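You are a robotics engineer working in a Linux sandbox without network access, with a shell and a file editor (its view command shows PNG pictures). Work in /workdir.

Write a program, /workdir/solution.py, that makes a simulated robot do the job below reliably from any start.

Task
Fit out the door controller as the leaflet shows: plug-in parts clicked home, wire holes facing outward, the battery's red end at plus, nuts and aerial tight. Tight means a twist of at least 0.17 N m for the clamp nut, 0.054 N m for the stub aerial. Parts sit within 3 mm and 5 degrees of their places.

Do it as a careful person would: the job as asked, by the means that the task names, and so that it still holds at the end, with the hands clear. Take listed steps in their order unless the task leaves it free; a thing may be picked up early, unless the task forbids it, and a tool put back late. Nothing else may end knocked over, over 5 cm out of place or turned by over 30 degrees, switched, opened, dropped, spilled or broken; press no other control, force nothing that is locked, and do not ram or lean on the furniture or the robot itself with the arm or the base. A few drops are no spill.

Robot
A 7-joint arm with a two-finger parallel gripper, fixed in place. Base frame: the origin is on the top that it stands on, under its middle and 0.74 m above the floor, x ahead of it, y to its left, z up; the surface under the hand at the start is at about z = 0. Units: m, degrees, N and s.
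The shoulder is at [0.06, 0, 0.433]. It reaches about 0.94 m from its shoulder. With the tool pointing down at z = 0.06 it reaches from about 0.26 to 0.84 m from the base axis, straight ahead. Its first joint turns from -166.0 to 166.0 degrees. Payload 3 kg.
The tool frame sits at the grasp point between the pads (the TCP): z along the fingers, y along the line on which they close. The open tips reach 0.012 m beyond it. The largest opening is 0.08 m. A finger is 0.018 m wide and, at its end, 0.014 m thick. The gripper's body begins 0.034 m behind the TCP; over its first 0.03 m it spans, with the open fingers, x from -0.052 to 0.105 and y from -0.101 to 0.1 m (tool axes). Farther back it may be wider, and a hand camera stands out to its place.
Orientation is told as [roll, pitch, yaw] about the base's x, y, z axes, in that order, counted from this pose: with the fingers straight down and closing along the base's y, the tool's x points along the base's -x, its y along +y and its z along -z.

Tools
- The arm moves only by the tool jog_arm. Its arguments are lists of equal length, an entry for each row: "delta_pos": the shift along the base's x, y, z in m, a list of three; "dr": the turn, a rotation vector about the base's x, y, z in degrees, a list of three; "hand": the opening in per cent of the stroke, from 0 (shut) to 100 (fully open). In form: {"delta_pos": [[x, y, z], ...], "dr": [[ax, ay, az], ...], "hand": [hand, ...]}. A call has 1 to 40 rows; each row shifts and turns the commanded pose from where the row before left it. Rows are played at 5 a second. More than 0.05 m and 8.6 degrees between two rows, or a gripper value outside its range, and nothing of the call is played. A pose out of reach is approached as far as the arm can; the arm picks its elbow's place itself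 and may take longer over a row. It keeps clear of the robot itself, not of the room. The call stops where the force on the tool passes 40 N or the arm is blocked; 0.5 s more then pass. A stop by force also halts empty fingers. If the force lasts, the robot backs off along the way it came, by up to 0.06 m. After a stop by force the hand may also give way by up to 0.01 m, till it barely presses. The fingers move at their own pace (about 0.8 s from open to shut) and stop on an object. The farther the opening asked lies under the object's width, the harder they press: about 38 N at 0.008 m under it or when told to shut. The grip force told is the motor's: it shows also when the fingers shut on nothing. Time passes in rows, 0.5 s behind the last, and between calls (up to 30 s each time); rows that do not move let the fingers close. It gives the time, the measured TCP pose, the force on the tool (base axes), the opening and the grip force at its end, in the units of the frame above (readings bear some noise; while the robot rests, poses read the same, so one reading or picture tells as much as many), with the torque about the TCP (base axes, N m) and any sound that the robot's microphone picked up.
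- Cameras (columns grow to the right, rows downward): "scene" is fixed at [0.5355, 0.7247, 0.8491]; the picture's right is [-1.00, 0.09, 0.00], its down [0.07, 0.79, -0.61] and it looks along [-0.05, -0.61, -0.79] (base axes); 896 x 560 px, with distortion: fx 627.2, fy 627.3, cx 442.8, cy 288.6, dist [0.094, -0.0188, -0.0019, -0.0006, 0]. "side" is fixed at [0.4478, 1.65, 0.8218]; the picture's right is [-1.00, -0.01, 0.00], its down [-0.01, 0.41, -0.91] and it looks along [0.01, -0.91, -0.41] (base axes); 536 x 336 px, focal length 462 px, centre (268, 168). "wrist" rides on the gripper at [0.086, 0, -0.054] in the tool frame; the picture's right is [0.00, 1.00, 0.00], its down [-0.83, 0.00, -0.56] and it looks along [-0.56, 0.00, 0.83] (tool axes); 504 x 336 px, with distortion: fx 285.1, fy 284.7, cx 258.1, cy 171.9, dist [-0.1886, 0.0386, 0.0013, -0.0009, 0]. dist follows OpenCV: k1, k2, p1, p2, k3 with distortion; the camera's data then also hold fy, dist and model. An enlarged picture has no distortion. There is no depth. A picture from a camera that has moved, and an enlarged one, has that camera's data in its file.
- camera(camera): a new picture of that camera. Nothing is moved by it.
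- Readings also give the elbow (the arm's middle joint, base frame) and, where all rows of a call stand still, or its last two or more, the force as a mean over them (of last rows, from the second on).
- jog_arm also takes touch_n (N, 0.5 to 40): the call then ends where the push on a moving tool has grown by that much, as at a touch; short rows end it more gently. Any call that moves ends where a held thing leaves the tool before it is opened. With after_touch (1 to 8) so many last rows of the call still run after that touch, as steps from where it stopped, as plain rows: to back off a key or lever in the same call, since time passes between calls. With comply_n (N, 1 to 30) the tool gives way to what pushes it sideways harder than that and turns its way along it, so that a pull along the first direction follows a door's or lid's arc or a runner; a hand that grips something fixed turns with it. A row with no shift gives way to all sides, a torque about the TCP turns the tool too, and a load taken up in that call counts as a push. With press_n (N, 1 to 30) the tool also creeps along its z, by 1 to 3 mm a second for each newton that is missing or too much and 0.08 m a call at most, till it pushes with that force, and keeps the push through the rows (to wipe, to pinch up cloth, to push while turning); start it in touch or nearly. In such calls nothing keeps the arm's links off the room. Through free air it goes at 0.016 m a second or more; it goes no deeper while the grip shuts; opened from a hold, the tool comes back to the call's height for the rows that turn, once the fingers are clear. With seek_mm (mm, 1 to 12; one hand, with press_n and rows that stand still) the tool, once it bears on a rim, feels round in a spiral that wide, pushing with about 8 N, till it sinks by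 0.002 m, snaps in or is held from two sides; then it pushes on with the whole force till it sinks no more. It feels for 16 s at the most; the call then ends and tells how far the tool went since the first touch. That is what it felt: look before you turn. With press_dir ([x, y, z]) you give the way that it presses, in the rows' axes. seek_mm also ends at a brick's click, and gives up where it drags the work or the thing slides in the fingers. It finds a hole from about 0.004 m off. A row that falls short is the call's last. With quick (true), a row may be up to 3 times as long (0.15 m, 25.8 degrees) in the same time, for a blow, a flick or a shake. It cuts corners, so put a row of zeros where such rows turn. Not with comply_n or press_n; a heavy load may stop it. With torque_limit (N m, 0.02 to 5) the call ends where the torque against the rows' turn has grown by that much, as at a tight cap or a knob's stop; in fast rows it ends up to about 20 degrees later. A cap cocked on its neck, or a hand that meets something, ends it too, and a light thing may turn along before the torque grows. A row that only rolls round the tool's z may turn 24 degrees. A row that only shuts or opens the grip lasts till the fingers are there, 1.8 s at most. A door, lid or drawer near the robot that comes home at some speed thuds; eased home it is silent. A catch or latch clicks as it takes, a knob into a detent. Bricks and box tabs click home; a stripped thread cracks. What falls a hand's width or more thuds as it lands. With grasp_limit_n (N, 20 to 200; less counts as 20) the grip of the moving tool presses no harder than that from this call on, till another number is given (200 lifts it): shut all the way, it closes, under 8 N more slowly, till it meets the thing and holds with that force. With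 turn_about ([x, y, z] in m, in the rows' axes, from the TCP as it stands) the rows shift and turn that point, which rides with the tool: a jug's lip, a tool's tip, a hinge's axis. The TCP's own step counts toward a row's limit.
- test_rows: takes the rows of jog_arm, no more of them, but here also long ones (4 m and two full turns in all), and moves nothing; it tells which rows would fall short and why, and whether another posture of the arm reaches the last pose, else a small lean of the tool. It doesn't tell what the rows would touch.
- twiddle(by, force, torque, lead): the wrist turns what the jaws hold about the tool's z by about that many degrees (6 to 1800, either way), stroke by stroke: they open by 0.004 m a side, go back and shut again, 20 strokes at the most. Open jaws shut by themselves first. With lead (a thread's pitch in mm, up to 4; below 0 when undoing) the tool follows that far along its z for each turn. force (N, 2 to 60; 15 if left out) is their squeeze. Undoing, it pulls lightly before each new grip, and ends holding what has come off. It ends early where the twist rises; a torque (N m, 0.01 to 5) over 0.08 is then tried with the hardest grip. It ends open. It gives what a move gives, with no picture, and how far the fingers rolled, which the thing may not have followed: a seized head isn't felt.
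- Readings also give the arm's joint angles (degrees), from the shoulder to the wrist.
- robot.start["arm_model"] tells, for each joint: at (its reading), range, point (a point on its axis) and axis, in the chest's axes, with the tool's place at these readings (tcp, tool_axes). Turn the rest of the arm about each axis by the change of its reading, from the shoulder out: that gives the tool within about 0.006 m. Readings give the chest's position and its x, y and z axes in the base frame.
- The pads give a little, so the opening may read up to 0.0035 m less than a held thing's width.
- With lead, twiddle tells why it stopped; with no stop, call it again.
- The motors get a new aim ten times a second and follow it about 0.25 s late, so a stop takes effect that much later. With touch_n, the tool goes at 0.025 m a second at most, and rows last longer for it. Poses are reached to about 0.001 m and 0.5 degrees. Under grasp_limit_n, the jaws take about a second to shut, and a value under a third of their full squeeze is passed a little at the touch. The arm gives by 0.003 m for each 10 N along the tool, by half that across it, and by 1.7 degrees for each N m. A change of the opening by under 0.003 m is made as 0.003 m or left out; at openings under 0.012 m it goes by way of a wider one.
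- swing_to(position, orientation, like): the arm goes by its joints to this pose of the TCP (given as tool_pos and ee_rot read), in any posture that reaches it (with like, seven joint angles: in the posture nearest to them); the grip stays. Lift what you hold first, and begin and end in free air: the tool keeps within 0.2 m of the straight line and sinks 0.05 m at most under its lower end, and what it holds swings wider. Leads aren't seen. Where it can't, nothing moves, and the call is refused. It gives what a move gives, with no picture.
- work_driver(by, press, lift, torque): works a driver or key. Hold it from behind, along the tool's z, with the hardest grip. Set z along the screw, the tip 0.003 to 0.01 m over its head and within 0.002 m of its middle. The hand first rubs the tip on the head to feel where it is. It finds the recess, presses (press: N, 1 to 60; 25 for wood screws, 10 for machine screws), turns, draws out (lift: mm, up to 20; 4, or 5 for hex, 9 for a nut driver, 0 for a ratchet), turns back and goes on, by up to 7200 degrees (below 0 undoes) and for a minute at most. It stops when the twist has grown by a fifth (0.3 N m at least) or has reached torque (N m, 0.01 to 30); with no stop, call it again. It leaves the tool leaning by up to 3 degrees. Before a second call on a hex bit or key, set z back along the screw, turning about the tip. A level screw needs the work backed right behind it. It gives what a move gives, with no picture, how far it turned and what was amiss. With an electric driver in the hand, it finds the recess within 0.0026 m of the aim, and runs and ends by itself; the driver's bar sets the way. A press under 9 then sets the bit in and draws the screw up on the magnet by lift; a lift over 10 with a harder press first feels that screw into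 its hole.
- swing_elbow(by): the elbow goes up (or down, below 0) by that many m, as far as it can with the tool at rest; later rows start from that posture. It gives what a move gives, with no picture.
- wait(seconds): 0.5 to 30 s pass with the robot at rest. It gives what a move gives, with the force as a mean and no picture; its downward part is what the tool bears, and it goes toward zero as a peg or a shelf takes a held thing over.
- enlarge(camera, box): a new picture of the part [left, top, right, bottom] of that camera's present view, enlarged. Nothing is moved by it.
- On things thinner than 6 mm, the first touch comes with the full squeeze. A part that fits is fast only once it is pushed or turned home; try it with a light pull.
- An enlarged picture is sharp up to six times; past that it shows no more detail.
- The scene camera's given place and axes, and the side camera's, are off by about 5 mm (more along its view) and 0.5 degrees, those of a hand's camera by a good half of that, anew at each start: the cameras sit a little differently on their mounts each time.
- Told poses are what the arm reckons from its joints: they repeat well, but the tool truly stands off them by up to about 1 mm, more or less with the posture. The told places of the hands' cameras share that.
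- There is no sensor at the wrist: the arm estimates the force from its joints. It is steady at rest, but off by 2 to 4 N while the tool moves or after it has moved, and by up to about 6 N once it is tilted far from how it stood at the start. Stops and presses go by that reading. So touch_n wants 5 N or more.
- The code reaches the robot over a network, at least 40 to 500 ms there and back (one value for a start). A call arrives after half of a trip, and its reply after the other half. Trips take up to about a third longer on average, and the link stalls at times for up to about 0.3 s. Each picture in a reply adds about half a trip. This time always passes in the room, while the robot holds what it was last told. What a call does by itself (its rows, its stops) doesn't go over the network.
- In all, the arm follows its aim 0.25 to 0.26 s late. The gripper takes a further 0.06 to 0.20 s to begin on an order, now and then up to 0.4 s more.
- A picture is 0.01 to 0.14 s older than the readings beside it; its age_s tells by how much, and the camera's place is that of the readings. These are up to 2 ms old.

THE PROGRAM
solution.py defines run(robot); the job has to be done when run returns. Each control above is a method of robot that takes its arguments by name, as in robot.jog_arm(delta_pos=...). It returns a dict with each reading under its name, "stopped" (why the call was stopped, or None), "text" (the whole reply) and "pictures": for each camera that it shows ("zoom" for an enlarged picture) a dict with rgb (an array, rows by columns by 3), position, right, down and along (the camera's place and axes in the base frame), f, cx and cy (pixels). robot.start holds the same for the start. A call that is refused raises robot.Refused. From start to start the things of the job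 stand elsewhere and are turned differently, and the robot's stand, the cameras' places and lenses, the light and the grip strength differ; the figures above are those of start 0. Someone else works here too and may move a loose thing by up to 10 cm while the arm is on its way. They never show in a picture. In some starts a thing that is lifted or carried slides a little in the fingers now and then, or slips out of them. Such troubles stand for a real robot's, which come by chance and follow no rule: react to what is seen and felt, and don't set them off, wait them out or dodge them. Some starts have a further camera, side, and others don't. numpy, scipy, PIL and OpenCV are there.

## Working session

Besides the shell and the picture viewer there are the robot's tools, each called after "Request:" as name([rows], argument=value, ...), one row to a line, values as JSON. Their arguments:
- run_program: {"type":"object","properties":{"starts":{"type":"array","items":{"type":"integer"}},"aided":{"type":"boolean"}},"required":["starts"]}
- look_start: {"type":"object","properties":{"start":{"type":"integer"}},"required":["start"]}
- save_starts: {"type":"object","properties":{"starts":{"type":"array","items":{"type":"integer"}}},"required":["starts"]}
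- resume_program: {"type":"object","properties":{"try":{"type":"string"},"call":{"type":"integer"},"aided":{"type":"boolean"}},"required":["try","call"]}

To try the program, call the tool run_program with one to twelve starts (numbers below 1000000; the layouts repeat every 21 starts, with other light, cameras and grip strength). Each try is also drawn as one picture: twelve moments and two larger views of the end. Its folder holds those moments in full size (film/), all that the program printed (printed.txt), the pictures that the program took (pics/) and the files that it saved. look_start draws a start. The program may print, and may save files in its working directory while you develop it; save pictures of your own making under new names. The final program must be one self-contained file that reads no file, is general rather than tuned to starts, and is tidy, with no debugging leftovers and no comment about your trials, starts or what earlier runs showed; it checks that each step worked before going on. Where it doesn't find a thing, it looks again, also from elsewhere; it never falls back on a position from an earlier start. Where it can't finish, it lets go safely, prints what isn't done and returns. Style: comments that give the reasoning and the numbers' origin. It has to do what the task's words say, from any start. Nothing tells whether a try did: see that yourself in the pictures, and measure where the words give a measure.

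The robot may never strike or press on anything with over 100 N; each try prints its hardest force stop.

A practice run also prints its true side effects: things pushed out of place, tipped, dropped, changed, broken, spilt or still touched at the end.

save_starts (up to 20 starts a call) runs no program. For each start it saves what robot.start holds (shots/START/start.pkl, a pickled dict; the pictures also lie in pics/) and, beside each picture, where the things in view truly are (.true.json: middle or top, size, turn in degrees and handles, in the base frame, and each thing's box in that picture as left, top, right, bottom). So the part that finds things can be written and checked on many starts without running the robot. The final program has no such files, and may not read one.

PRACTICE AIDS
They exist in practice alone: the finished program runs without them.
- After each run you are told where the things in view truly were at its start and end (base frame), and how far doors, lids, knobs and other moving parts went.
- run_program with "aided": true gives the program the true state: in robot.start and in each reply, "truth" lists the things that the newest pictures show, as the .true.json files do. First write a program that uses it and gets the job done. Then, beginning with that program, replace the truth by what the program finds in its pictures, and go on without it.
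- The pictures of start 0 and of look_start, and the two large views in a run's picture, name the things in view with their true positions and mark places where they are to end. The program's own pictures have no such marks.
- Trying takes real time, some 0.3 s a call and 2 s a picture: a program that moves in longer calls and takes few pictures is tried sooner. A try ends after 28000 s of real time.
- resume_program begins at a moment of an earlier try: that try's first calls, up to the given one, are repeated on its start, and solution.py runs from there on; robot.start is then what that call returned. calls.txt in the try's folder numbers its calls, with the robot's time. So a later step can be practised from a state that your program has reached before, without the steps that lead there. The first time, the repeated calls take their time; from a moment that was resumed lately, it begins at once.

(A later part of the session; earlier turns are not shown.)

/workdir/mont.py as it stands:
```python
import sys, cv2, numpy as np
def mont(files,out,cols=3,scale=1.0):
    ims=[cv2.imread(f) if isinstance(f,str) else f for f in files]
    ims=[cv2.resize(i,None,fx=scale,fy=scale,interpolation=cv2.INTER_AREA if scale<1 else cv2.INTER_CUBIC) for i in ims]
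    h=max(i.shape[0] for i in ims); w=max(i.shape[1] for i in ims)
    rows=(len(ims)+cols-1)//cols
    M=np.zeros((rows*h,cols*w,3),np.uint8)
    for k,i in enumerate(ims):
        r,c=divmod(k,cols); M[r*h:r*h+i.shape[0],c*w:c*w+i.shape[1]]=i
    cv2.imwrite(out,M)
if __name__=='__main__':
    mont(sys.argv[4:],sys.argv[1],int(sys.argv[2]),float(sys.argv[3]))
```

Request:
run_program(starts=[1])

```text
start 1: the program ran to its end; ended at 4 s after 15 calls; force stops 0; side effects: none; picture: runs/003_start1/film.png
truly, at the start (base frame, m): standby battery middle [0.573, -0.212, 0.036], turned -45.0 degrees; battery clamp middle [0.8, -0.225, 0.013], turned -59.0 degrees; orange terminal plug middle [0.269, 0.141, 0.02], turned -45.0 degrees; green terminal plug middle [0.144, 0.314, 0.008], turned -77.0 degrees; blue terminal plug middle [0.224, 0.224, 0.016], turned -46.0 degrees; grey terminal plug middle [0.189, 0.085, 0.016], turned -97.0 degrees; lock relay middle [0.36, 0.233, 0.019], turned 125.0 degrees; lock relay middle [0.407, 0.197, 0.019], turned 48.0 degrees; purple plug-in fuse middle [0.172, 0.243, 0.012], turned -102.0 degrees; red plug-in fuse middle [0.297, 0.178, 0.011], turned 93.0 degrees; speech card middle [0.381, 0.155, 0.024], turned -45.0 degrees; radio module middle [0.734, -0.263, 0.018], turned 110.0 degrees; clamp nut middle [0.673, -0.232, 0.016], turned -73.0 degrees; clamp nut middle [0.708, -0.332, 0.016], turned 83.0 degrees; stub aerial middle [0.728, -0.191, 0.041], turned -45.0 degrees; controller chassis middle [0.449, -0.046, 0.046], turned -45.0 degrees
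truly, at the end (base frame, m): standby battery middle [0.573, -0.212, 0.036], turned -45.0 degrees; battery clamp middle [0.8, -0.225, 0.013], turned -59.0 degrees; orange terminal plug middle [0.269, 0.141, 0.02], turned -45.0 degrees; green terminal plug middle [0.144, 0.314, 0.008], turned -77.0 degrees; blue terminal plug middle [0.224, 0.224, 0.016], turned -46.0 degrees; grey terminal plug middle [0.189, 0.085, 0.016], turned -97.0 degrees; lock relay middle [0.36, 0.233, 0.019], turned 125.0 degrees; lock relay middle [0.407, 0.197, 0.019], turned 48.0 degrees; purple plug-in fuse middle [0.172, 0.243, 0.012], turned -102.0 degrees; red plug-in fuse middle [0.297, 0.178, 0.011], turned 93.0 degrees; speech card middle [0.381, 0.155, 0.024], turned -45.0 degrees; radio module middle [0.734, -0.263, 0.018], turned 110.0 degrees; clamp nut middle [0.673, -0.232, 0.016], turned -73.0 degrees; clamp nut middle [0.708, -0.332, 0.016], turned 83.0 degrees; stub aerial middle [0.728, -0.191, 0.041], turned -45.0 degrees; controller chassis middle [0.449, -0.046, 0.046], turned -45.0 degrees
22, 'rgb': (332, 504, 3)}
0.77 times; it has an f, cx and cy of its own {'position': array([ 0.3914, -0.0854,  0.3641]), 'right': array([ 1.8e-03,  1.0e+00, -2.0e-04]), 'down': array([ 0.8276, -0.0013,  0.5613]), 'along': array([ 0.5613, -0.0012, -0.8276]), 'f': 220.1, 'cx': 257.6, 'cy': 171.1, 'age_s': 0.039, 'rgb': (332, 504, 3)}
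2.61 times; it has an f, cx and cy of its own {'position': array([ 0.3914, -0.0854,  0.3641]), 'right': array([ 1.8e-03,  1.0e+00, -2.0e-04]), 'down': array([ 0.8276, -0.0012,  0.5613]), 'along': array([ 0.5613, -0.0012, -0.8276]), 'f': 743.7, 'cx': 568.7, 'cy': 523.5, 'age_s': 0.022, 'rgb': (332, 504, 3)}
time_s: 2.7
tool_pos: [0.4771, -0.0856, 0.3204]
ee_rot: [0.0, 0.0, -0.1]
ft_force: [0.7, 0.2, -0.5]
ft_torque: [0.11, 0.0, -0.13]
opening: 0.0799
finger_force: 0.0
joint angles: [15.2, -12.3, -27.4, 149.1, -8.4, 42.2, -5.3]
elbow: [0.0741, -0.035, 0.757]
joints allow a turn about the tool's z of: [130.0, -240.0]
chest position: [0.0, -0.0001, 0.4328]
chest axes: [[1.0, 0.0, 0.0], [0.0, 1.0, 0.0], [0.0, 0.0, 1.0]] dict_keys(['stopped', 'text', 'time_s', 'tool_pos', 'ee_rot', 'ft_force', 'ft_torque', 'opening', 'finger_force', 'joint angles', 'elbow', "joints allow a turn about the tool's z of", 'chest position', 'chest axes', 'pictures']) dict_keys([])
{'stopped': None, 'text': 'would fall short: row 1 (row 1: the arm is stretched; short by 0.221 m and 0.0 degrees; no clear posture reaches the last pose from here)', 'would fall short': 'row 1 (row 1: the arm is stretched; short by 0.221 m and 0.0 degrees; no clear posture reaches the last pose from here)', 'pictures': {}}
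{'stopped': None, 'text': 'time_s: 3.9\ntool_pos: [0.4772, -0.0857, 0.3203]\nee_rot: [0.0, 0.0, -0.1]\nft_force: [0.7, 0.1, -0.4]\nmean force: [0.79, 0.14, -0.44]\nft_torque: [0.11, 0.0, -0.13]\nopening: 0.0799\nfinger_force: 0.1\njoint angles: [15.2, -12.3, -27.4, 149.1, -8.4, 42.2, -5.3]\nelbow: [0.0741, -0.035, 0.757]\nchest position: [0.0, -0.0001, 0.4328]\nchest axes: [[1.0, 0.0, 0.0], [0.0, 1.0, 0.0], [0.0, 0.0, 1.0]]', 'time_s': 3.9, 'tool_pos': [0.4772, -0.0857, 0.3203], 'ee_rot': [0.0, 0.0, -0.1], 'ft_force': [0.7, 0.1, -0.4], 'mean force': [0.79, 0.14, -0.44], 'ft_torque': [0.11, 0.0, -0.13], 'opening': 0.0799, 'finger_force': 0.1, 'joint angles': [15.2, -12.3, -27.4, 149.1, -8.4, 42.2, -5.3], 'elbow': [0.0741, -0.035, 0.757], 'chest position': [0.0, -0.0001, 0.4328], 'chest axes': [[1.0, 0.0, 0.0], [0.0, 1.0, 0.0], [0.0, 0.0, 1.0]], 'pictures': {}}
```

```bash
cd /workdir && ls -R runs/003_start1 | head -70; cat runs/003_start1/calls.txt; head -c 1800 runs/003_start1/printed.txt; python3 mont.py v/m1.png 2 1 $(ls runs/003_start1/pics/*zoom*.png | head -8); python3 -c "
import cv2;print(cv2.imread('v/m1.png').shape)"
```

```text
runs/003_start1:
calls.txt
film
film.png
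pics
printed.txt
solution.py

runs/003_start1/film:
00_0s.png
01_0s.png
02_0s.png
03_0s.png
04_0s.png
05_0s.png
06_4s.png
07_4s.png
08_4s.png
09_4s.png
10_4s.png
11_4s.png

runs/003_start1/pics:
000_scene.json
000_scene.png
000_side.json
000_side.png
000_wrist.json
000_wrist.png
001_zoom.json
001_zoom.png
002_zoom.json
002_zoom.png
003_zoom.json
003_zoom.png
004_zoom.json
004_zoom.png
005_zoom.json
005_zoom.png
006_zoom.json
006_zoom.png
007_zoom.json
007_zoom.png
008_zoom.json
008_zoom.png
009_wrist.json
009_wrist.png
010_zoom.json
010_zoom.png
011_zoom.json
011_zoom.png
012_zoom.json
012_zoom.png
1 0.1 s enlarge
2 0.2 s enlarge
3 0.4 s enlarge
4 0.6 s enlarge
5 0.7 s enlarge
6 0.9 s enlarge
7 1.1 s enlarge
8 1.2 s enlarge
9 1.4 s camera
10 1.5 s enlarge
11 1.7 s enlarge
12 1.8 s enlarge
13 2.7 s jog_arm
14 2.8 s test_rows
15 3.9 s wait
['Refused', 'start']
3.01 times; it has an f, cx and cy of its own {'position': array([ 0.7649, -0.7177,  0.7604]), 'right': array([0.9032, 0.4291, 0.    ]), 'down': array([ 0.3116, -0.6558, -0.6877]), 'along': array([-0.2951,  0.6211, -0.726 ]), 'f': 2042.2, 'cx': -192.4, 'cy': 823.0, 'age_s': 0.037, 'rgb': (563, 896, 3)} dict_keys(['stopped', 'text', '3.01 times; it has an f, cx and cy of its own', 'pictures'])
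2.98 times; it has an f, cx and cy of its own {'position': array([ 0.7649, -0.7177,  0.7604]), 'right': array([0.9032, 0.4291, 0.    ]), 'down': array([ 0.3116, -0.6558, -0.6877]), 'along': array([-0.2951,  0.6211, -0.726 ]), 'f': 2021.3, 'cx': -43.5, 'cy': 439.9, 'age_s': 0.03, 'rgb': (563, 896, 3)} dict_keys(['stopped', 'text', '2.98 times; it has an f, cx and cy of its own', 'pictures'])
5.74 times; it has an f, cx and cy of its own {'position': array([ 0.7649, -0.7177,  0.7604]), 'right': array([0.9032, 0.4291, 0.    ]), 'down': array([ 0.3116, -0.6558, -0.6877]), 'along': array([-0.2951,  0.6211, -0.726 ]), 'f': 3892.6, 'cx': -552.2, 'cy': 1513.1, 'age_s': 0.024, 'rgb': (563, 896, 3)} dict_keys(['stopped', 'text', '5.74 times; it has an f, cx and cy of its own', 'pictures'])
5.70 times; it has an f, cx and cy of its own {'position': array([ 0.7649, -0.7177,  0.7604]), 'right': array([0.9032, 0.4291, 0.    ]), 'down': array([ 0.3116, -0.6558, -0.6877]), 'along': array([-0.2951,  0.6211, -0.726 ]), 'f': 3870.3, 'cx': -990.3, 'cy': 1279.1, 'age_s': 0.05, 'rgb': (563, 896, 3)} dict_keys(['stopped', 'text', '5.70 times; it has an f, cx and cy of its own', 'pictures'])
5.69 times; it has an f, cx and cy of its own {'position': array([ 0.7649, -0.7177,  0.7604]), 'right': array([0.9032, 0.4291, 0.    ]), 'down': array([ 0.3116, -0.6558, -0.6877]), 'along': array((2252, 1792, 3)
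```

View /workdir/v/m1.png

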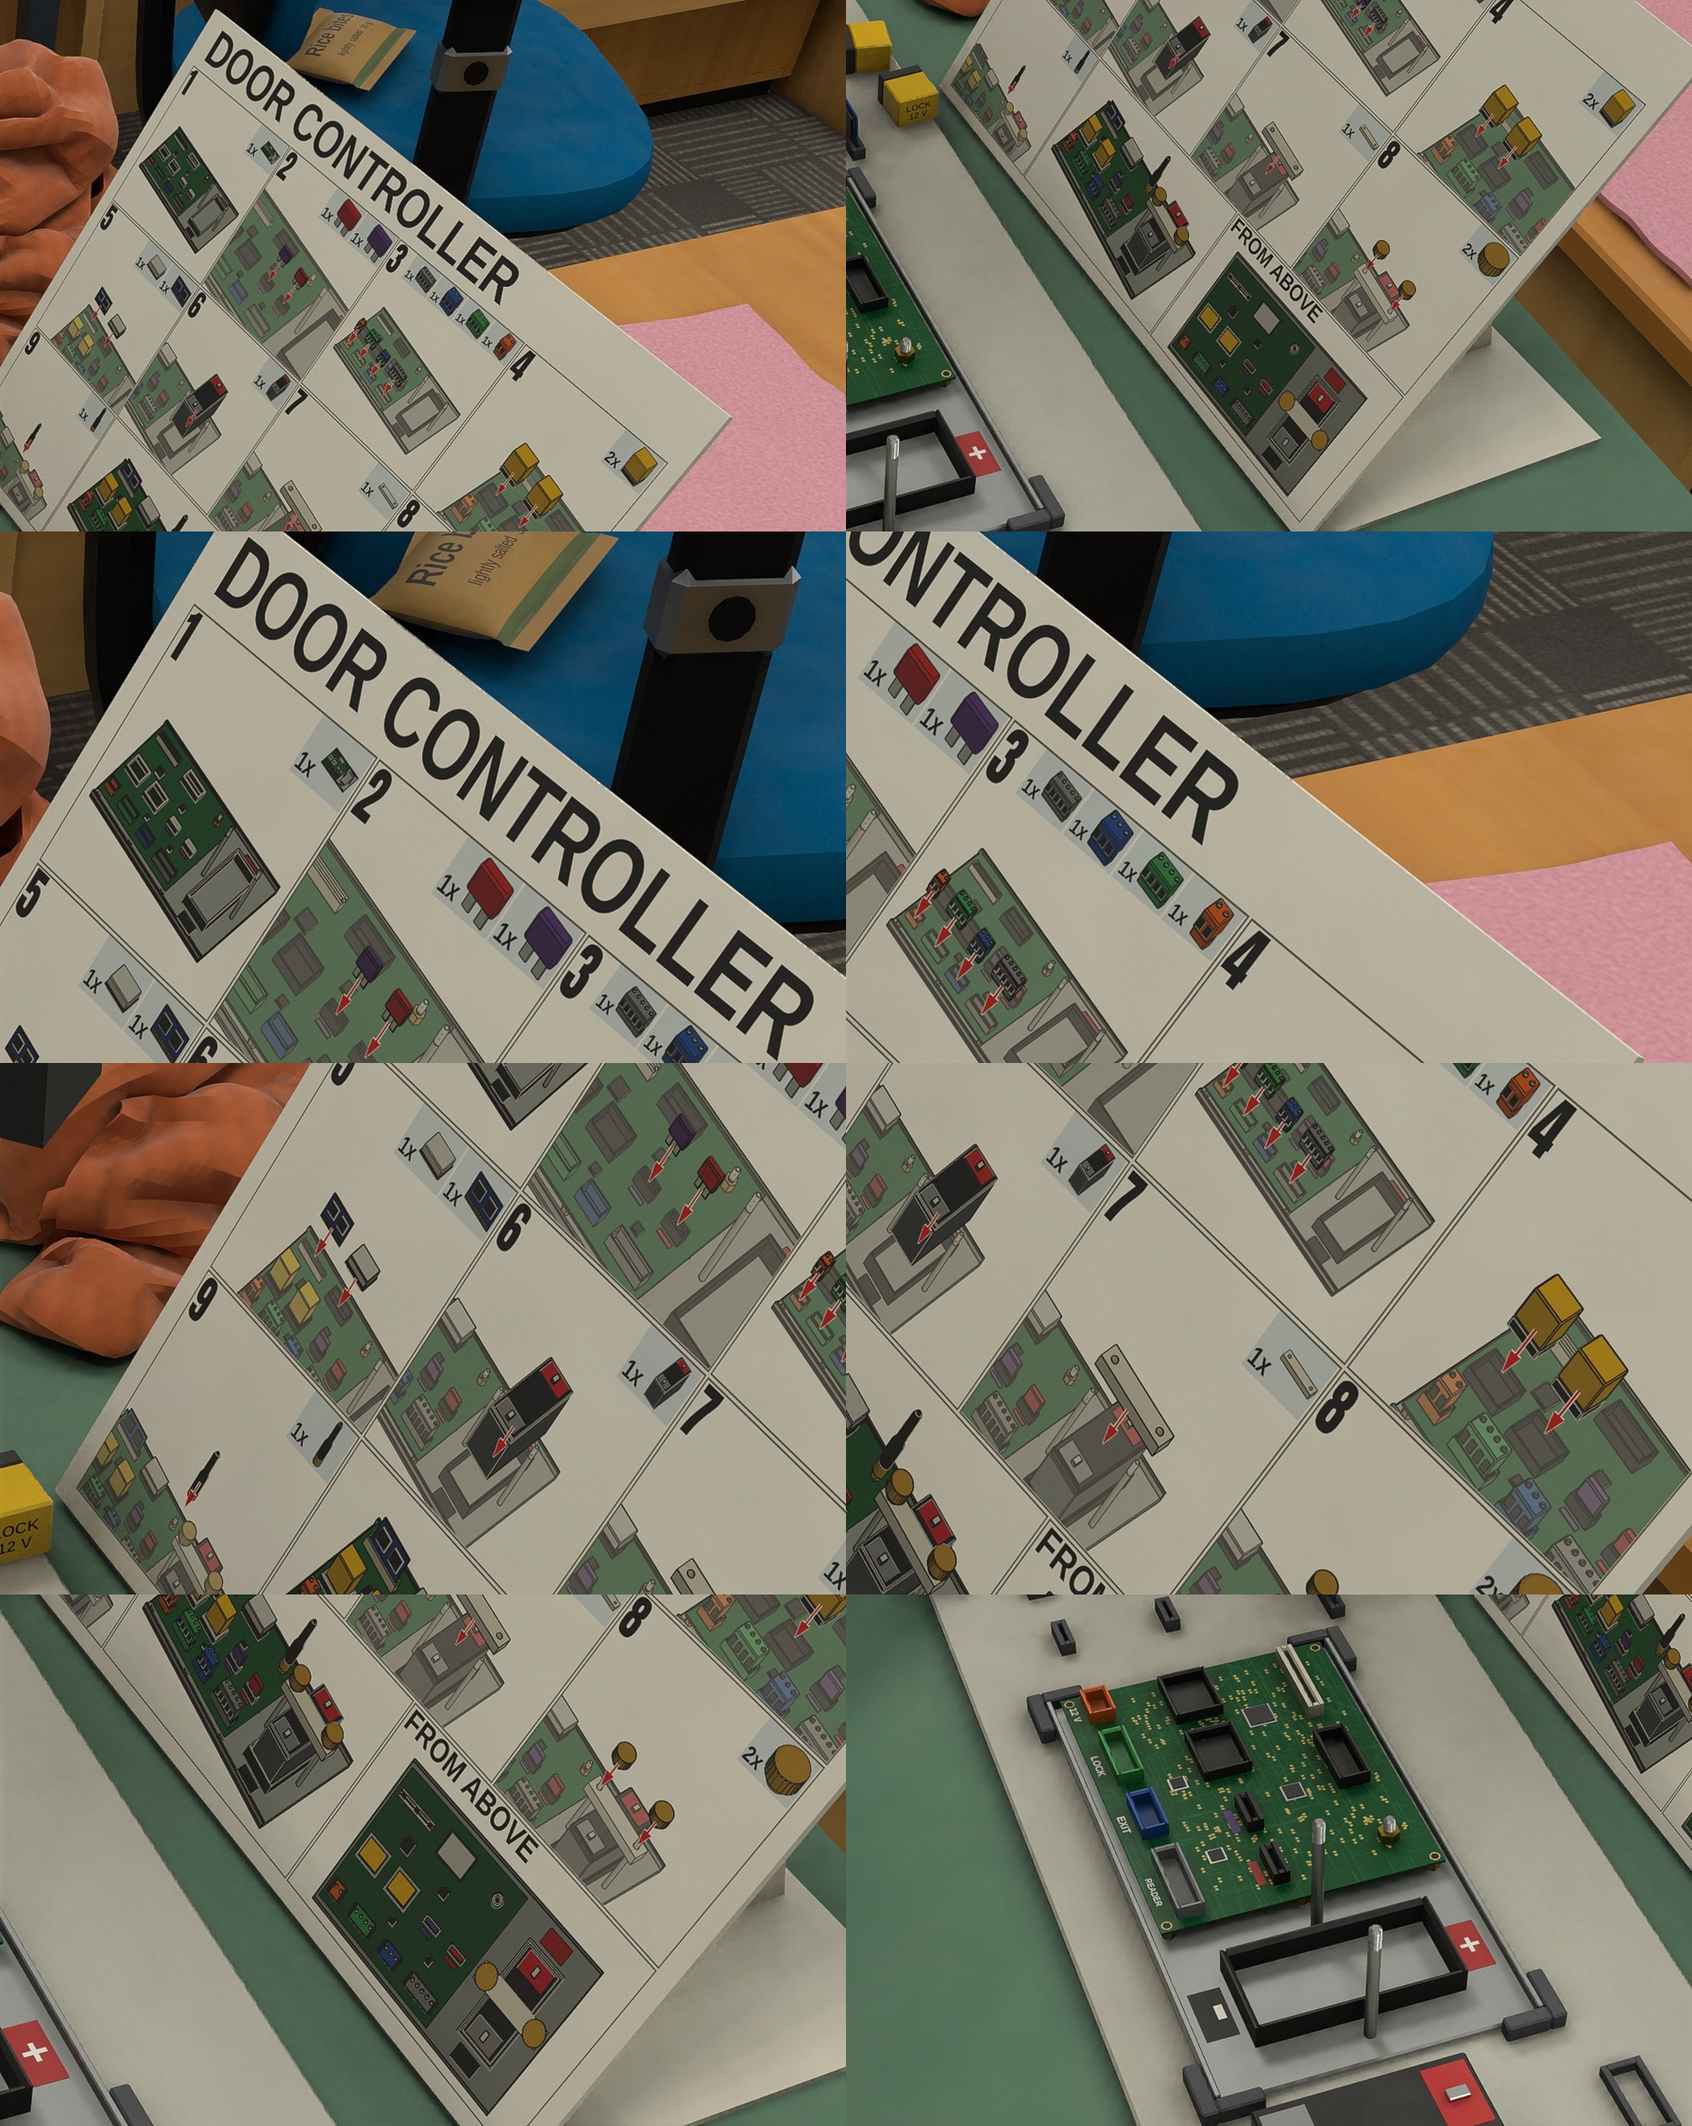

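```bash
cd /workdir
cat > devlib.py <<'EOF'
import numpy as np, cv2, time, pickle
from scipy.spatial.transform import Rotation as Rot
R0=np.diag([-1.,1.,-1.])
def Rz(a): return Rot.from_euler('z',a,degrees=True).as_matrix()
def Ry(a): return Rot.from_euler('y',a,degrees=True).as_matrix()
def Rx(a): return Rot.from_euler('x',a,degrees=True).as_matrix()
class Arm:
    def __init__(s,robot):
        s.r=robot; s.take(robot.start); s.hand=100; s.log=[]
    def take(s,r):
        s.last=r; s.p=np.array(r['tool_pos']); s.R=Rot.from_euler('xyz',r['ee_rot'],degrees=True).as_matrix()@R0
        s.q=np.array(r['joint angles']); return r
    def go(s,p,R=None,hand=None,step=0.045,astep=8,**kw):
        if R is None: R=s.R
        if hand is not None: s.hand=hand
        d=np.array(p)-s.p; w=Rot.from_matrix(R@s.R.T).as_rotvec(degrees=True)
        n=int(max(1,np.ceil(np.linalg.norm(d)/step),np.ceil(np.linalg.norm(w)/astep)))
        left=n
        while left>0:
            k=min(left,40); left-=k
            r=s.take(s.r.jog_arm(delta_pos=[(d/n).tolist()]*k,dr=[(w/n).tolist()]*k,hand=[s.hand]*k,**kw))
            if r['stopped']: print('stopped',r['stopped']); break
        return r
    def zoom(s,cam,P,rad,name=None):
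        if cam=='wrist':
            c0=s.r.start['pictures']['wrist']; Rs=Rot.from_euler('xyz',s.r.start['ee_rot'],degrees=True).as_matrix()@R0
            M=s.R@Rs.T
            c=dict(c0); c['position']=s.p+M@(c0['position']-np.array(s.r.start['tool_pos']))
            for k in ('right','down','along'): c[k]=M@c0[k]
        else: c=s.r.start['pictures'][cam]
        A=np.array([c['right'],c['down'],c['along']]); X=A@(np.array(P)-c['position'])
        K=np.array([[c['f'],0,c['cx']],[0,c.get('fy',c['f']),c['cy']],[0,0,1]])
        uv=cv2.projectPoints(X[None],np.zeros(3),np.zeros(3),K,np.array(c.get('dist',np.zeros(5)),float))[0][0,0]
        h,w=c['rgb'].shape[:2]; ry=rad*c['f']/X[2]; rx=ry*w/h
        box=[int(max(0,uv[0]-rx)),int(max(0,uv[1]-ry)),int(min(w,uv[0]+rx)),int(min(h,uv[1]+ry))]
        r=s.r.enlarge(camera=cam,box=box); pic=r['pictures']['zoom']
        s.log.append(dict(name=name,cam=cam,pic=pic,p=s.p.copy(),R=s.R.copy(),q=s.q.copy(),truth=r.get('truth'),opening=s.last['opening'],box=box))
        return pic
    def save(s,f='log.pkl'): pickle.dump(s.log,open(f,'wb'))
    def look(s,P,yaw,dist,pitch=0,**kw):
        R=Rz(yaw)@Ry(pitch)@R0
        p=np.array(P)-R@(np.array([0.086,0,-0.054])+dist*np.array([-0.5631,0,0.8264]))
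        return s.go(p,R,**kw)
EOF
cat > mk.sh <<'EOF'
#!/bin/bash
cat devlib.py "$1" > solution.py
EOF
chmod +x mk.sh
cat > e1.py <<'EOF'
def run(robot):
    a=Arm(robot)
    T=robot.start['truth']
    T=T['things'] if isinstance(T,dict) else T
    print(type(robot.start['truth']),len(T),[t['name'] for t in T])
    a.go([0.45,0.3,0.25])
    for yaw in (0,90,-90):
        a.go([0.45,0.3,0.25],Rz(yaw)@R0) if yaw!=-90 else (a.go([0.45,0.3,0.25],R0),a.go([0.45,0.3,0.25],Rz(yaw)@R0))
        a.zoom('scene',a.p+[0,0,0.05],0.1,'hand')
        a.zoom('side',a.p+[0,0,0.05],0.1,'hand')
    a.go([0.45,0.3,0.25],R0)
    for t in T:
        if t['name'] in ('controller chassis','controller kit board','controller leaflet') or 'size' not in t: continue
        P=np.array(t['centre'])
        az=np.degrees(np.arctan2(P[1],P[0]))
        for yaw in (az-50,az+50):
            a.go([a.p[0],a.p[1],max(0.14,a.p[2])])
            a.look(P,yaw,0.24 if t['size'][2]>0.05 else 0.2)
            a.zoom('wrist',P,max(0.022,0.62*max(t['size'])),t['name'])
    a.save()
EOF
./mk.sh e1.py
```

```text
(no output)
```

Request:
run_program(starts=[0], aided=true)

```text
start 0: the program crashed; ended at 28 s after 21 calls; force stops 0; side effects: none; picture: runs/004_start0/film.png
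truly, at the start (base frame, m): standby battery middle [0.283, -0.078, 0.036], turned -135.0 degrees; battery clamp middle [0.186, 0.16, 0.005], turned 2.0 degrees; orange terminal plug middle [0.669, 0.226, 0.016], turned -78.0 degrees; green terminal plug middle [0.69, 0.351, 0.016], turned -113.0 degrees; blue terminal plug middle [0.765, 0.323, 0.012], turned 133.0 degrees; grey terminal plug middle [0.627, 0.291, 0.016], turned -68.0 degrees; lock relay middle [0.797, 0.263, 0.019], turned -110.0 degrees; lock relay middle [0.798, 0.122, 0.011], turned 14.0 degrees; purple plug-in fuse middle [0.484, 0.356, 0.003], turned -9.0 degrees; red plug-in fuse middle [0.551, 0.323, 0.007], turned -24.0 degrees; speech card middle [0.65, 0.114, 0.024], turned -135.0 degrees; radio module middle [0.231, -0.163, 0.018], turned 27.0 degrees; clamp nut middle [0.277, -0.185, 0.016], turned -47.0 degrees; clamp nut middle [0.249, -0.245, 0.016], turned 133.0 degrees; stub aerial middle [0.304, -0.233, 0.041], turned -135.0 degrees; controller chassis middle [0.449, 0.046, 0.046], turned -135.0 degrees
truly, at the end (base frame, m): standby battery middle [0.283, -0.078, 0.036], turned -135.0 degrees; battery clamp middle [0.186, 0.16, 0.005], turned 2.0 degrees; orange terminal plug middle [0.669, 0.226, 0.016], turned -78.0 degrees; green terminal plug middle [0.69, 0.351, 0.016], turned -113.0 degrees; blue terminal plug middle [0.765, 0.323, 0.012], turned 133.0 degrees; grey terminal plug middle [0.627, 0.291, 0.016], turned -68.0 degrees; lock relay middle [0.797, 0.263, 0.019], turned -110.0 degrees; lock relay middle [0.798, 0.122, 0.011], turned 14.0 degrees; purple plug-in fuse middle [0.484, 0.356, 0.003], turned -9.0 degrees; red plug-in fuse middle [0.551, 0.323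, 0.007], turned -24.0 degrees; speech card middle [0.65, 0.114, 0.024], turned -135.0 degrees; radio module middle [0.231, -0.163, 0.018], turned 27.0 degrees; clamp nut middle [0.277, -0.185, 0.016], turned -47.0 degrees; clamp nut middle [0.249, -0.245, 0.016], turned 133.0 degrees; stub aerial middle [0.304, -0.233, 0.041], turned -135.0 degrees; controller chassis middle [0.449, 0.046, 0.046], turned -135.0 degrees
<class 'list'> 16 ['standby battery', 'battery clamp', 'orange terminal plug', 'green terminal plug', 'blue terminal plug', 'grey terminal plug', 'lock relay', 'lock relay', 'purple plug-in fuse', 'red plug-in fuse', 'speech card', 'radio module', 'clamp nut', 'clamp nut', 'stub aerial', 'controller chassis']
Traceback (most recent call last):
  File "solution.py", line 62, in run
    a.zoom('wrist',P,max(0.022,0.62*max(t['size'])),t['name'])
    ~~~~~~^^^^^^^^^^^^^^^^^^^^^^^^^^^^^^^^^^^^^^^^^^^^^^^^^^^^
  File "solution.py", line 36, in zoom
    r=s.r.enlarge(camera=cam,box=box); pic=r['pictures']['zoom']
Refused: -12 is not a number from 0 to 336
```

```bash
cd /workdir && cat runs/004_start0/calls.txt | tail -8; ls runs/004_start0/pics; python3 mont.py v/m1.png 2 1 $(ls runs/004_start0/pics/*zoom*.png | head -6)
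```

```text
13 19.8 s jog_arm
14 24.0 s jog_arm
15 24.1 s enlarge
16 25.1 s jog_arm
17 26.0 s jog_arm
18 26.2 s enlarge
19 27.1 s jog_arm
20 28.0 s jog_arm
000_scene.json
000_scene.png
000_side.json
000_side.png
000_wrist.json
000_wrist.png
003_zoom.json
003_zoom.png
004_zoom.json
004_zoom.png
007_zoom.json
007_zoom.png
008_zoom.json
008_zoom.png
012_zoom.json
012_zoom.png
013_zoom.json
013_zoom.png
018_zoom.json
018_zoom.png
021_zoom.json
021_zoom.png
```

View /workdir/v/m1.png

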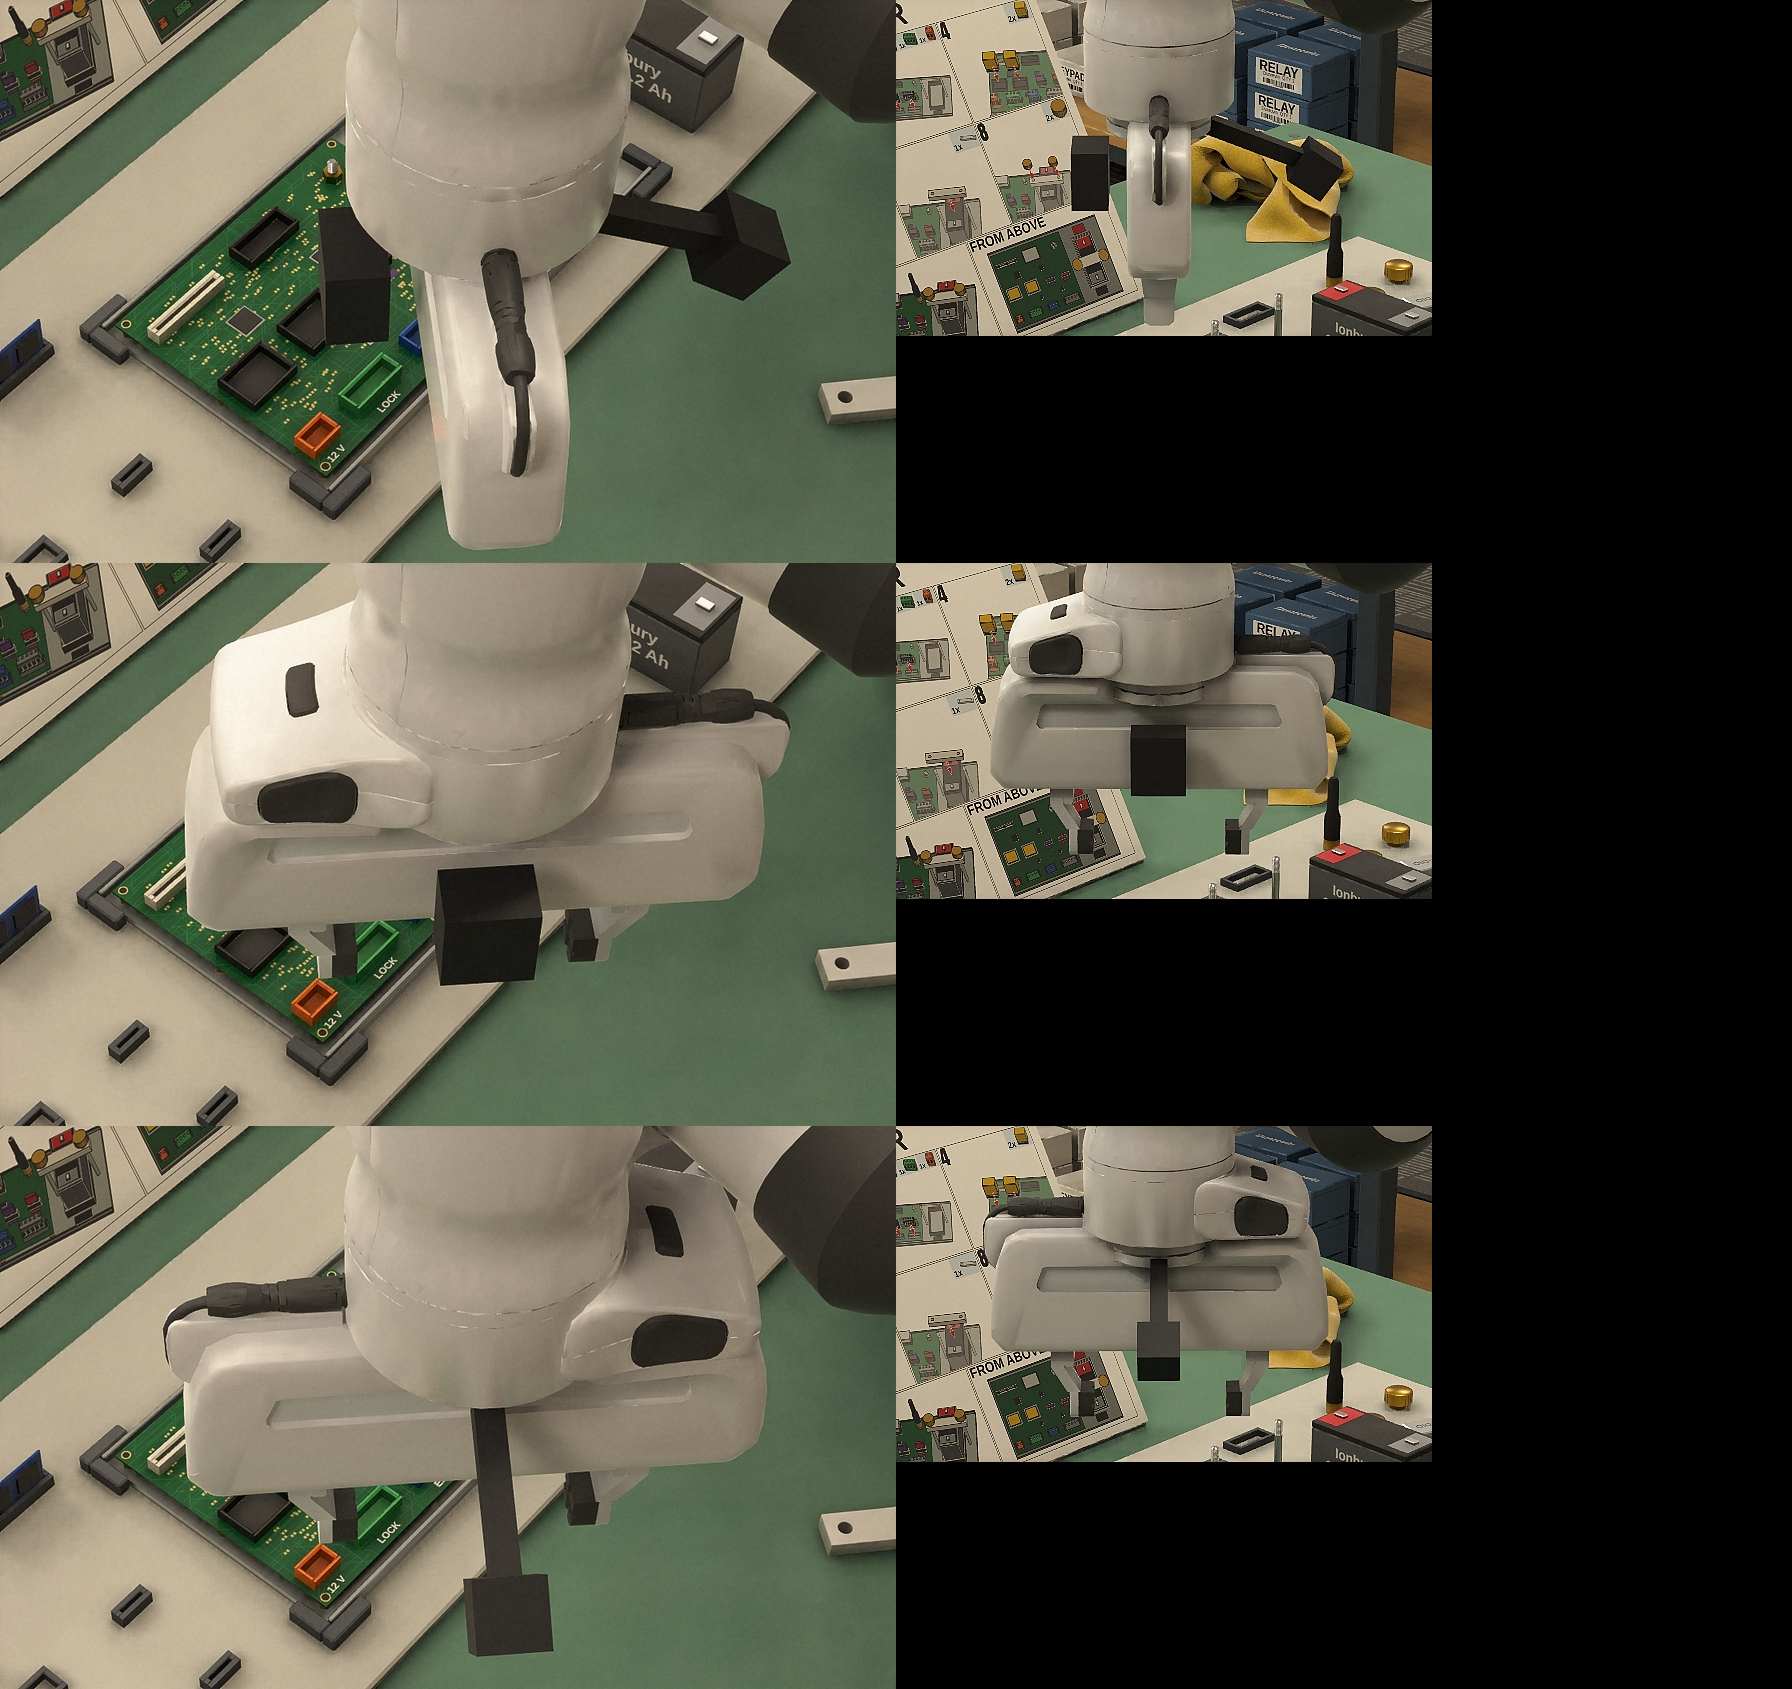

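View /workdir/runs/004_start0/film.png

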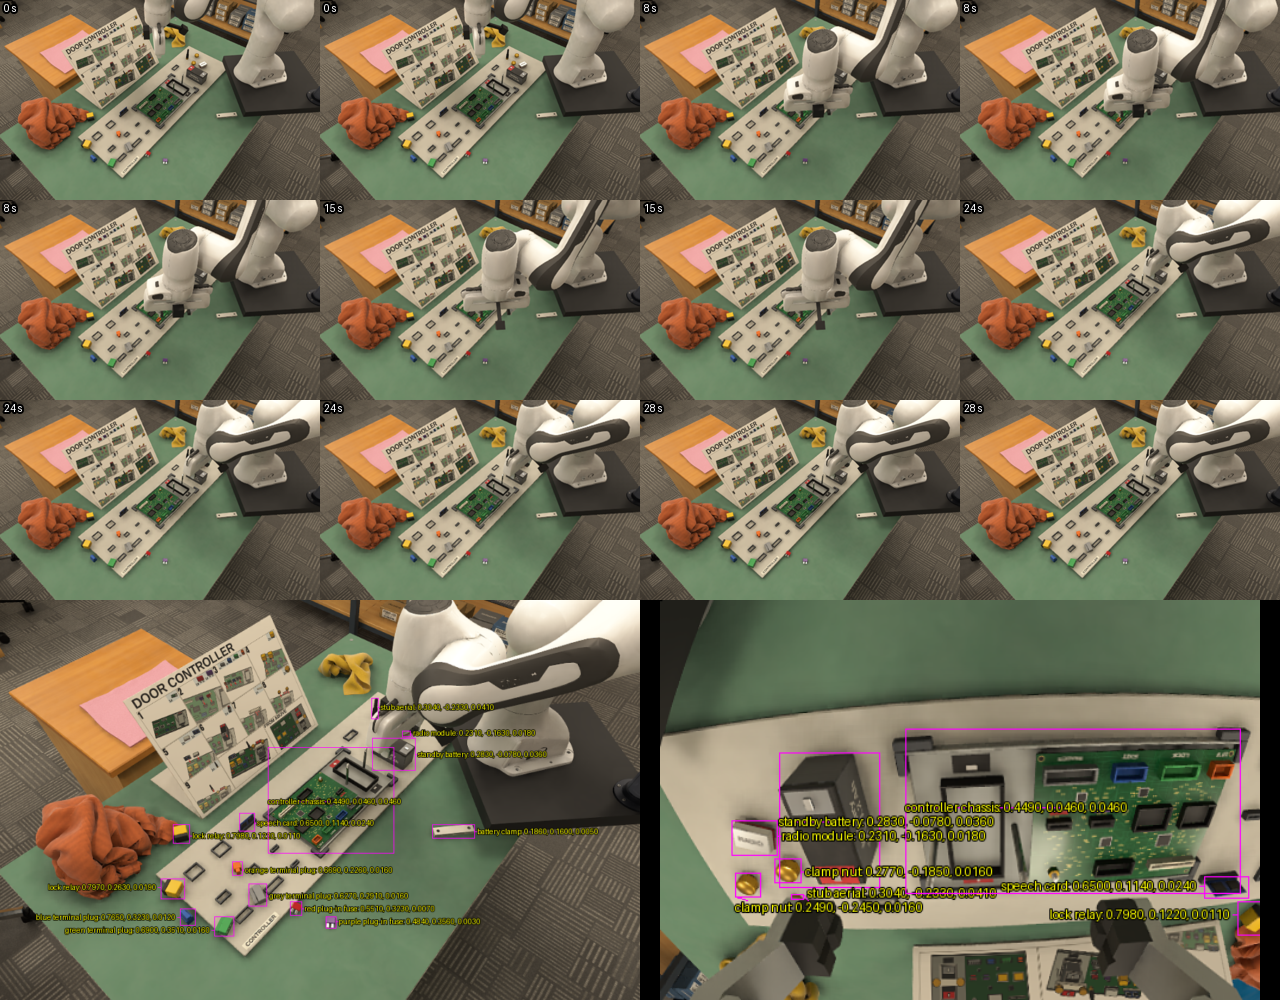

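```bash
cd /workdir && cat > truth.py <<'EOF'
import json,collections,numpy as np
def things(s):
    th={}
    for ss in (s%21,s%21+21):
        for c in ['scene','wrist','side']:
            try: d=json.load(open(f'/workdir/shots/{ss}/pics/000_{c}.true.json'))
            except: continue
            for t in d['things']:
                if ss!=s and 'plug' in t['name'] and False: continue
                th[(t['name'],tuple(np.round(t.get('centre',[0]),2)))]=t
    return list(th.values())
def board(s):
    "centre xy and yaw of the chassis, from the aerial which always stands at the same place"
    T=things(s)
    a=[t for t in T if t['name']=='stub aerial'][0]
    y=np.radians(a['yaw']); R=np.array([[np.cos(y),-np.sin(y)],[np.sin(y),np.cos(y)]])
    return np.array(a['centre'][:2])-R@np.array([0.2998,0.0948]),a['yaw'],R
EOF
python3 - <<'EOF'
from truth import *
import cv2
short=lambda n:{'standby battery':'bat','battery clamp':'clamp','lock relay':'rel','speech card':'card','radio module':'radio','clamp nut':'nut','stub aerial':'aer'}.get(n,n.split()[0][:4]+('F' if 'fuse' in n else ''))
img=np.full((1000,1700,3),255,np.uint8)
for s in range(21):
    T=things(s); c,y,R=board(s)
    out=[]
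    for t in T:
        if 'size' not in t: continue
        p=np.array(t['centre'][:2]); b=R.T@(p-c); r=np.hypot(p[0]-0.06,p[1])
        if t['name'].startswith('controller'):
            if s in(0,2,4,7,9,3): print('    ',t['name'],b.round(3),t['yaw']-y)
            continue
        if r<0.29 or r>0.75: out.append(f"{short(t['name'])}:{r:.2f}")
        cv2.putText(img,short(t['name']),(int(850+b[0]*1500),int(450-b[1]*1500)),0,0.35,(0,0,0))
    rb=R.T@(np.array([0.06,0])-c)
    cv2.circle(img,(int(850+rb[0]*1500),int(450-rb[1]*1500)),6,(0,0,255),-1)
    print(s,len(T),c.round(3),y,'base in board frame',rb.round(2),' '.join(out))
cv2.rectangle(img,(850-600,450-202),(850+600,450+202),(255,0,0))
cv2.rectangle(img,(850-210,450-120),(850+210,450+120),(255,0,0))
cv2.imwrite('v/m1.png',img)
EOF
```

```text
     controller chassis [-0.  0.] 0.0
0 16 [0.449 0.046] -135.0 base in board frame [ 0.31 -0.24] bat:0.24 clamp:0.20 blue:0.78 rel:0.78 radio:0.24 nut:0.29
1 17 [ 0.449 -0.046] -45.0 base in board frame [-0.31 -0.24] clamp:0.77 oran:0.25 blue:0.28 grey:0.15 purpF:0.27
     controller chassis [-0. -0.] 0.0
     controller kit board [-0.    0.02] -360.0
2 17 [ 0.35  -0.285] 180.0 base in board frame [ 0.29 -0.29] bat:0.27 redF:0.83 nut:0.28
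     controller kit board [-0.001  0.021] 0.0
3 17 [0.308 0.095] -45.0 base in board frame [-0.11 -0.24] grey:0.29
     controller leaflet [0.022 0.284] 2.0
     controller chassis [-0.  0.] 0.0
4 19 [0.449 0.046] -135.0 base in board frame [ 0.31 -0.24] bat:0.24 rel:0.75 nut:0.25
5 16 [0.285 0.35 ] -90.0 base in board frame [ 0.35 -0.23] bat:0.24 clamp:0.16 gree:0.78 rel:0.77 redF:0.78 nut:0.22 nut:0.21
6 16 [0.285 0.05 ] -90.0 base in board frame [ 0.05 -0.23] bat:0.25 radio:0.27
     controller leaflet [-0.039  0.292] 1.0
7 16 [ 0.237 -0.166] -135.0 base in board frame [ 0.01 -0.24] 
8 18 [ 0.4   -0.235] 180.0 base in board frame [ 0.34 -0.24] bat:0.25 blue:0.80 radio:0.20 nut:0.25 nut:0.20 blue:0.80
     controller leaflet [0.005 0.294] 1.0
9 17 [ 0.285 -0.05 ] -90.0 base in board frame [-0.05 -0.23] clamp:0.20 purpF:0.26
10 18 [ 0.285 -0.05 ] -90.0 base in board frame [-0.05 -0.23] grey:0.28
11 18 [ 0.237 -0.166] -135.0 base in board frame [ 0.01 -0.24] clamp:0.23
12 17 [0.449 0.116] -135.0 base in board frame [ 0.36 -0.19] bat:0.22 clamp:0.27 blue:0.79 rel:0.82 nut:0.21
13 16 [ 0.237 -0.166] -135.0 base in board frame [ 0.01 -0.24] 
14 16 [0.484 0.081] -135.0 base in board frame [ 0.36 -0.24] bat:0.26 clamp:0.18 gree:0.80 blue:0.82 purpF:0.80 redF:0.75 nut:0.29 nut:0.25
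15 17 [ 0.4   -0.285] 180.0 base in board frame [ 0.34 -0.29] bat:0.29 gree:0.82 rel:0.78 rel:0.80 purpF:0.75 nut:0.26
16 16 [0.285 0.05 ] -90.0 base in board frame [ 0.05 -0.23] bat:0.25
17 16 [ 0.4   -0.285] -180.0 base in board frame [ 0.34 -0.29] bat:0.29 blue:0.78 redF:0.77 nut:0.24
18 17 [ 0.285 -0.25 ] -90.0 base in board frame [-0.25 -0.23] oran:0.28 gree:0.25 grey:0.17 purpF:0.25
19 16 [0.285 0.35 ] -90.0 base in board frame [ 0.35 -0.23] bat:0.24 clamp:0.16 rel:0.81 nut:0.24 nut:0.26
20 16 [ 0.4   -0.285] 180.0 base in board frame [ 0.34 -0.29] bat:0.29 blue:0.79 purpF:0.78 redF:0.83 nut:0.27
```

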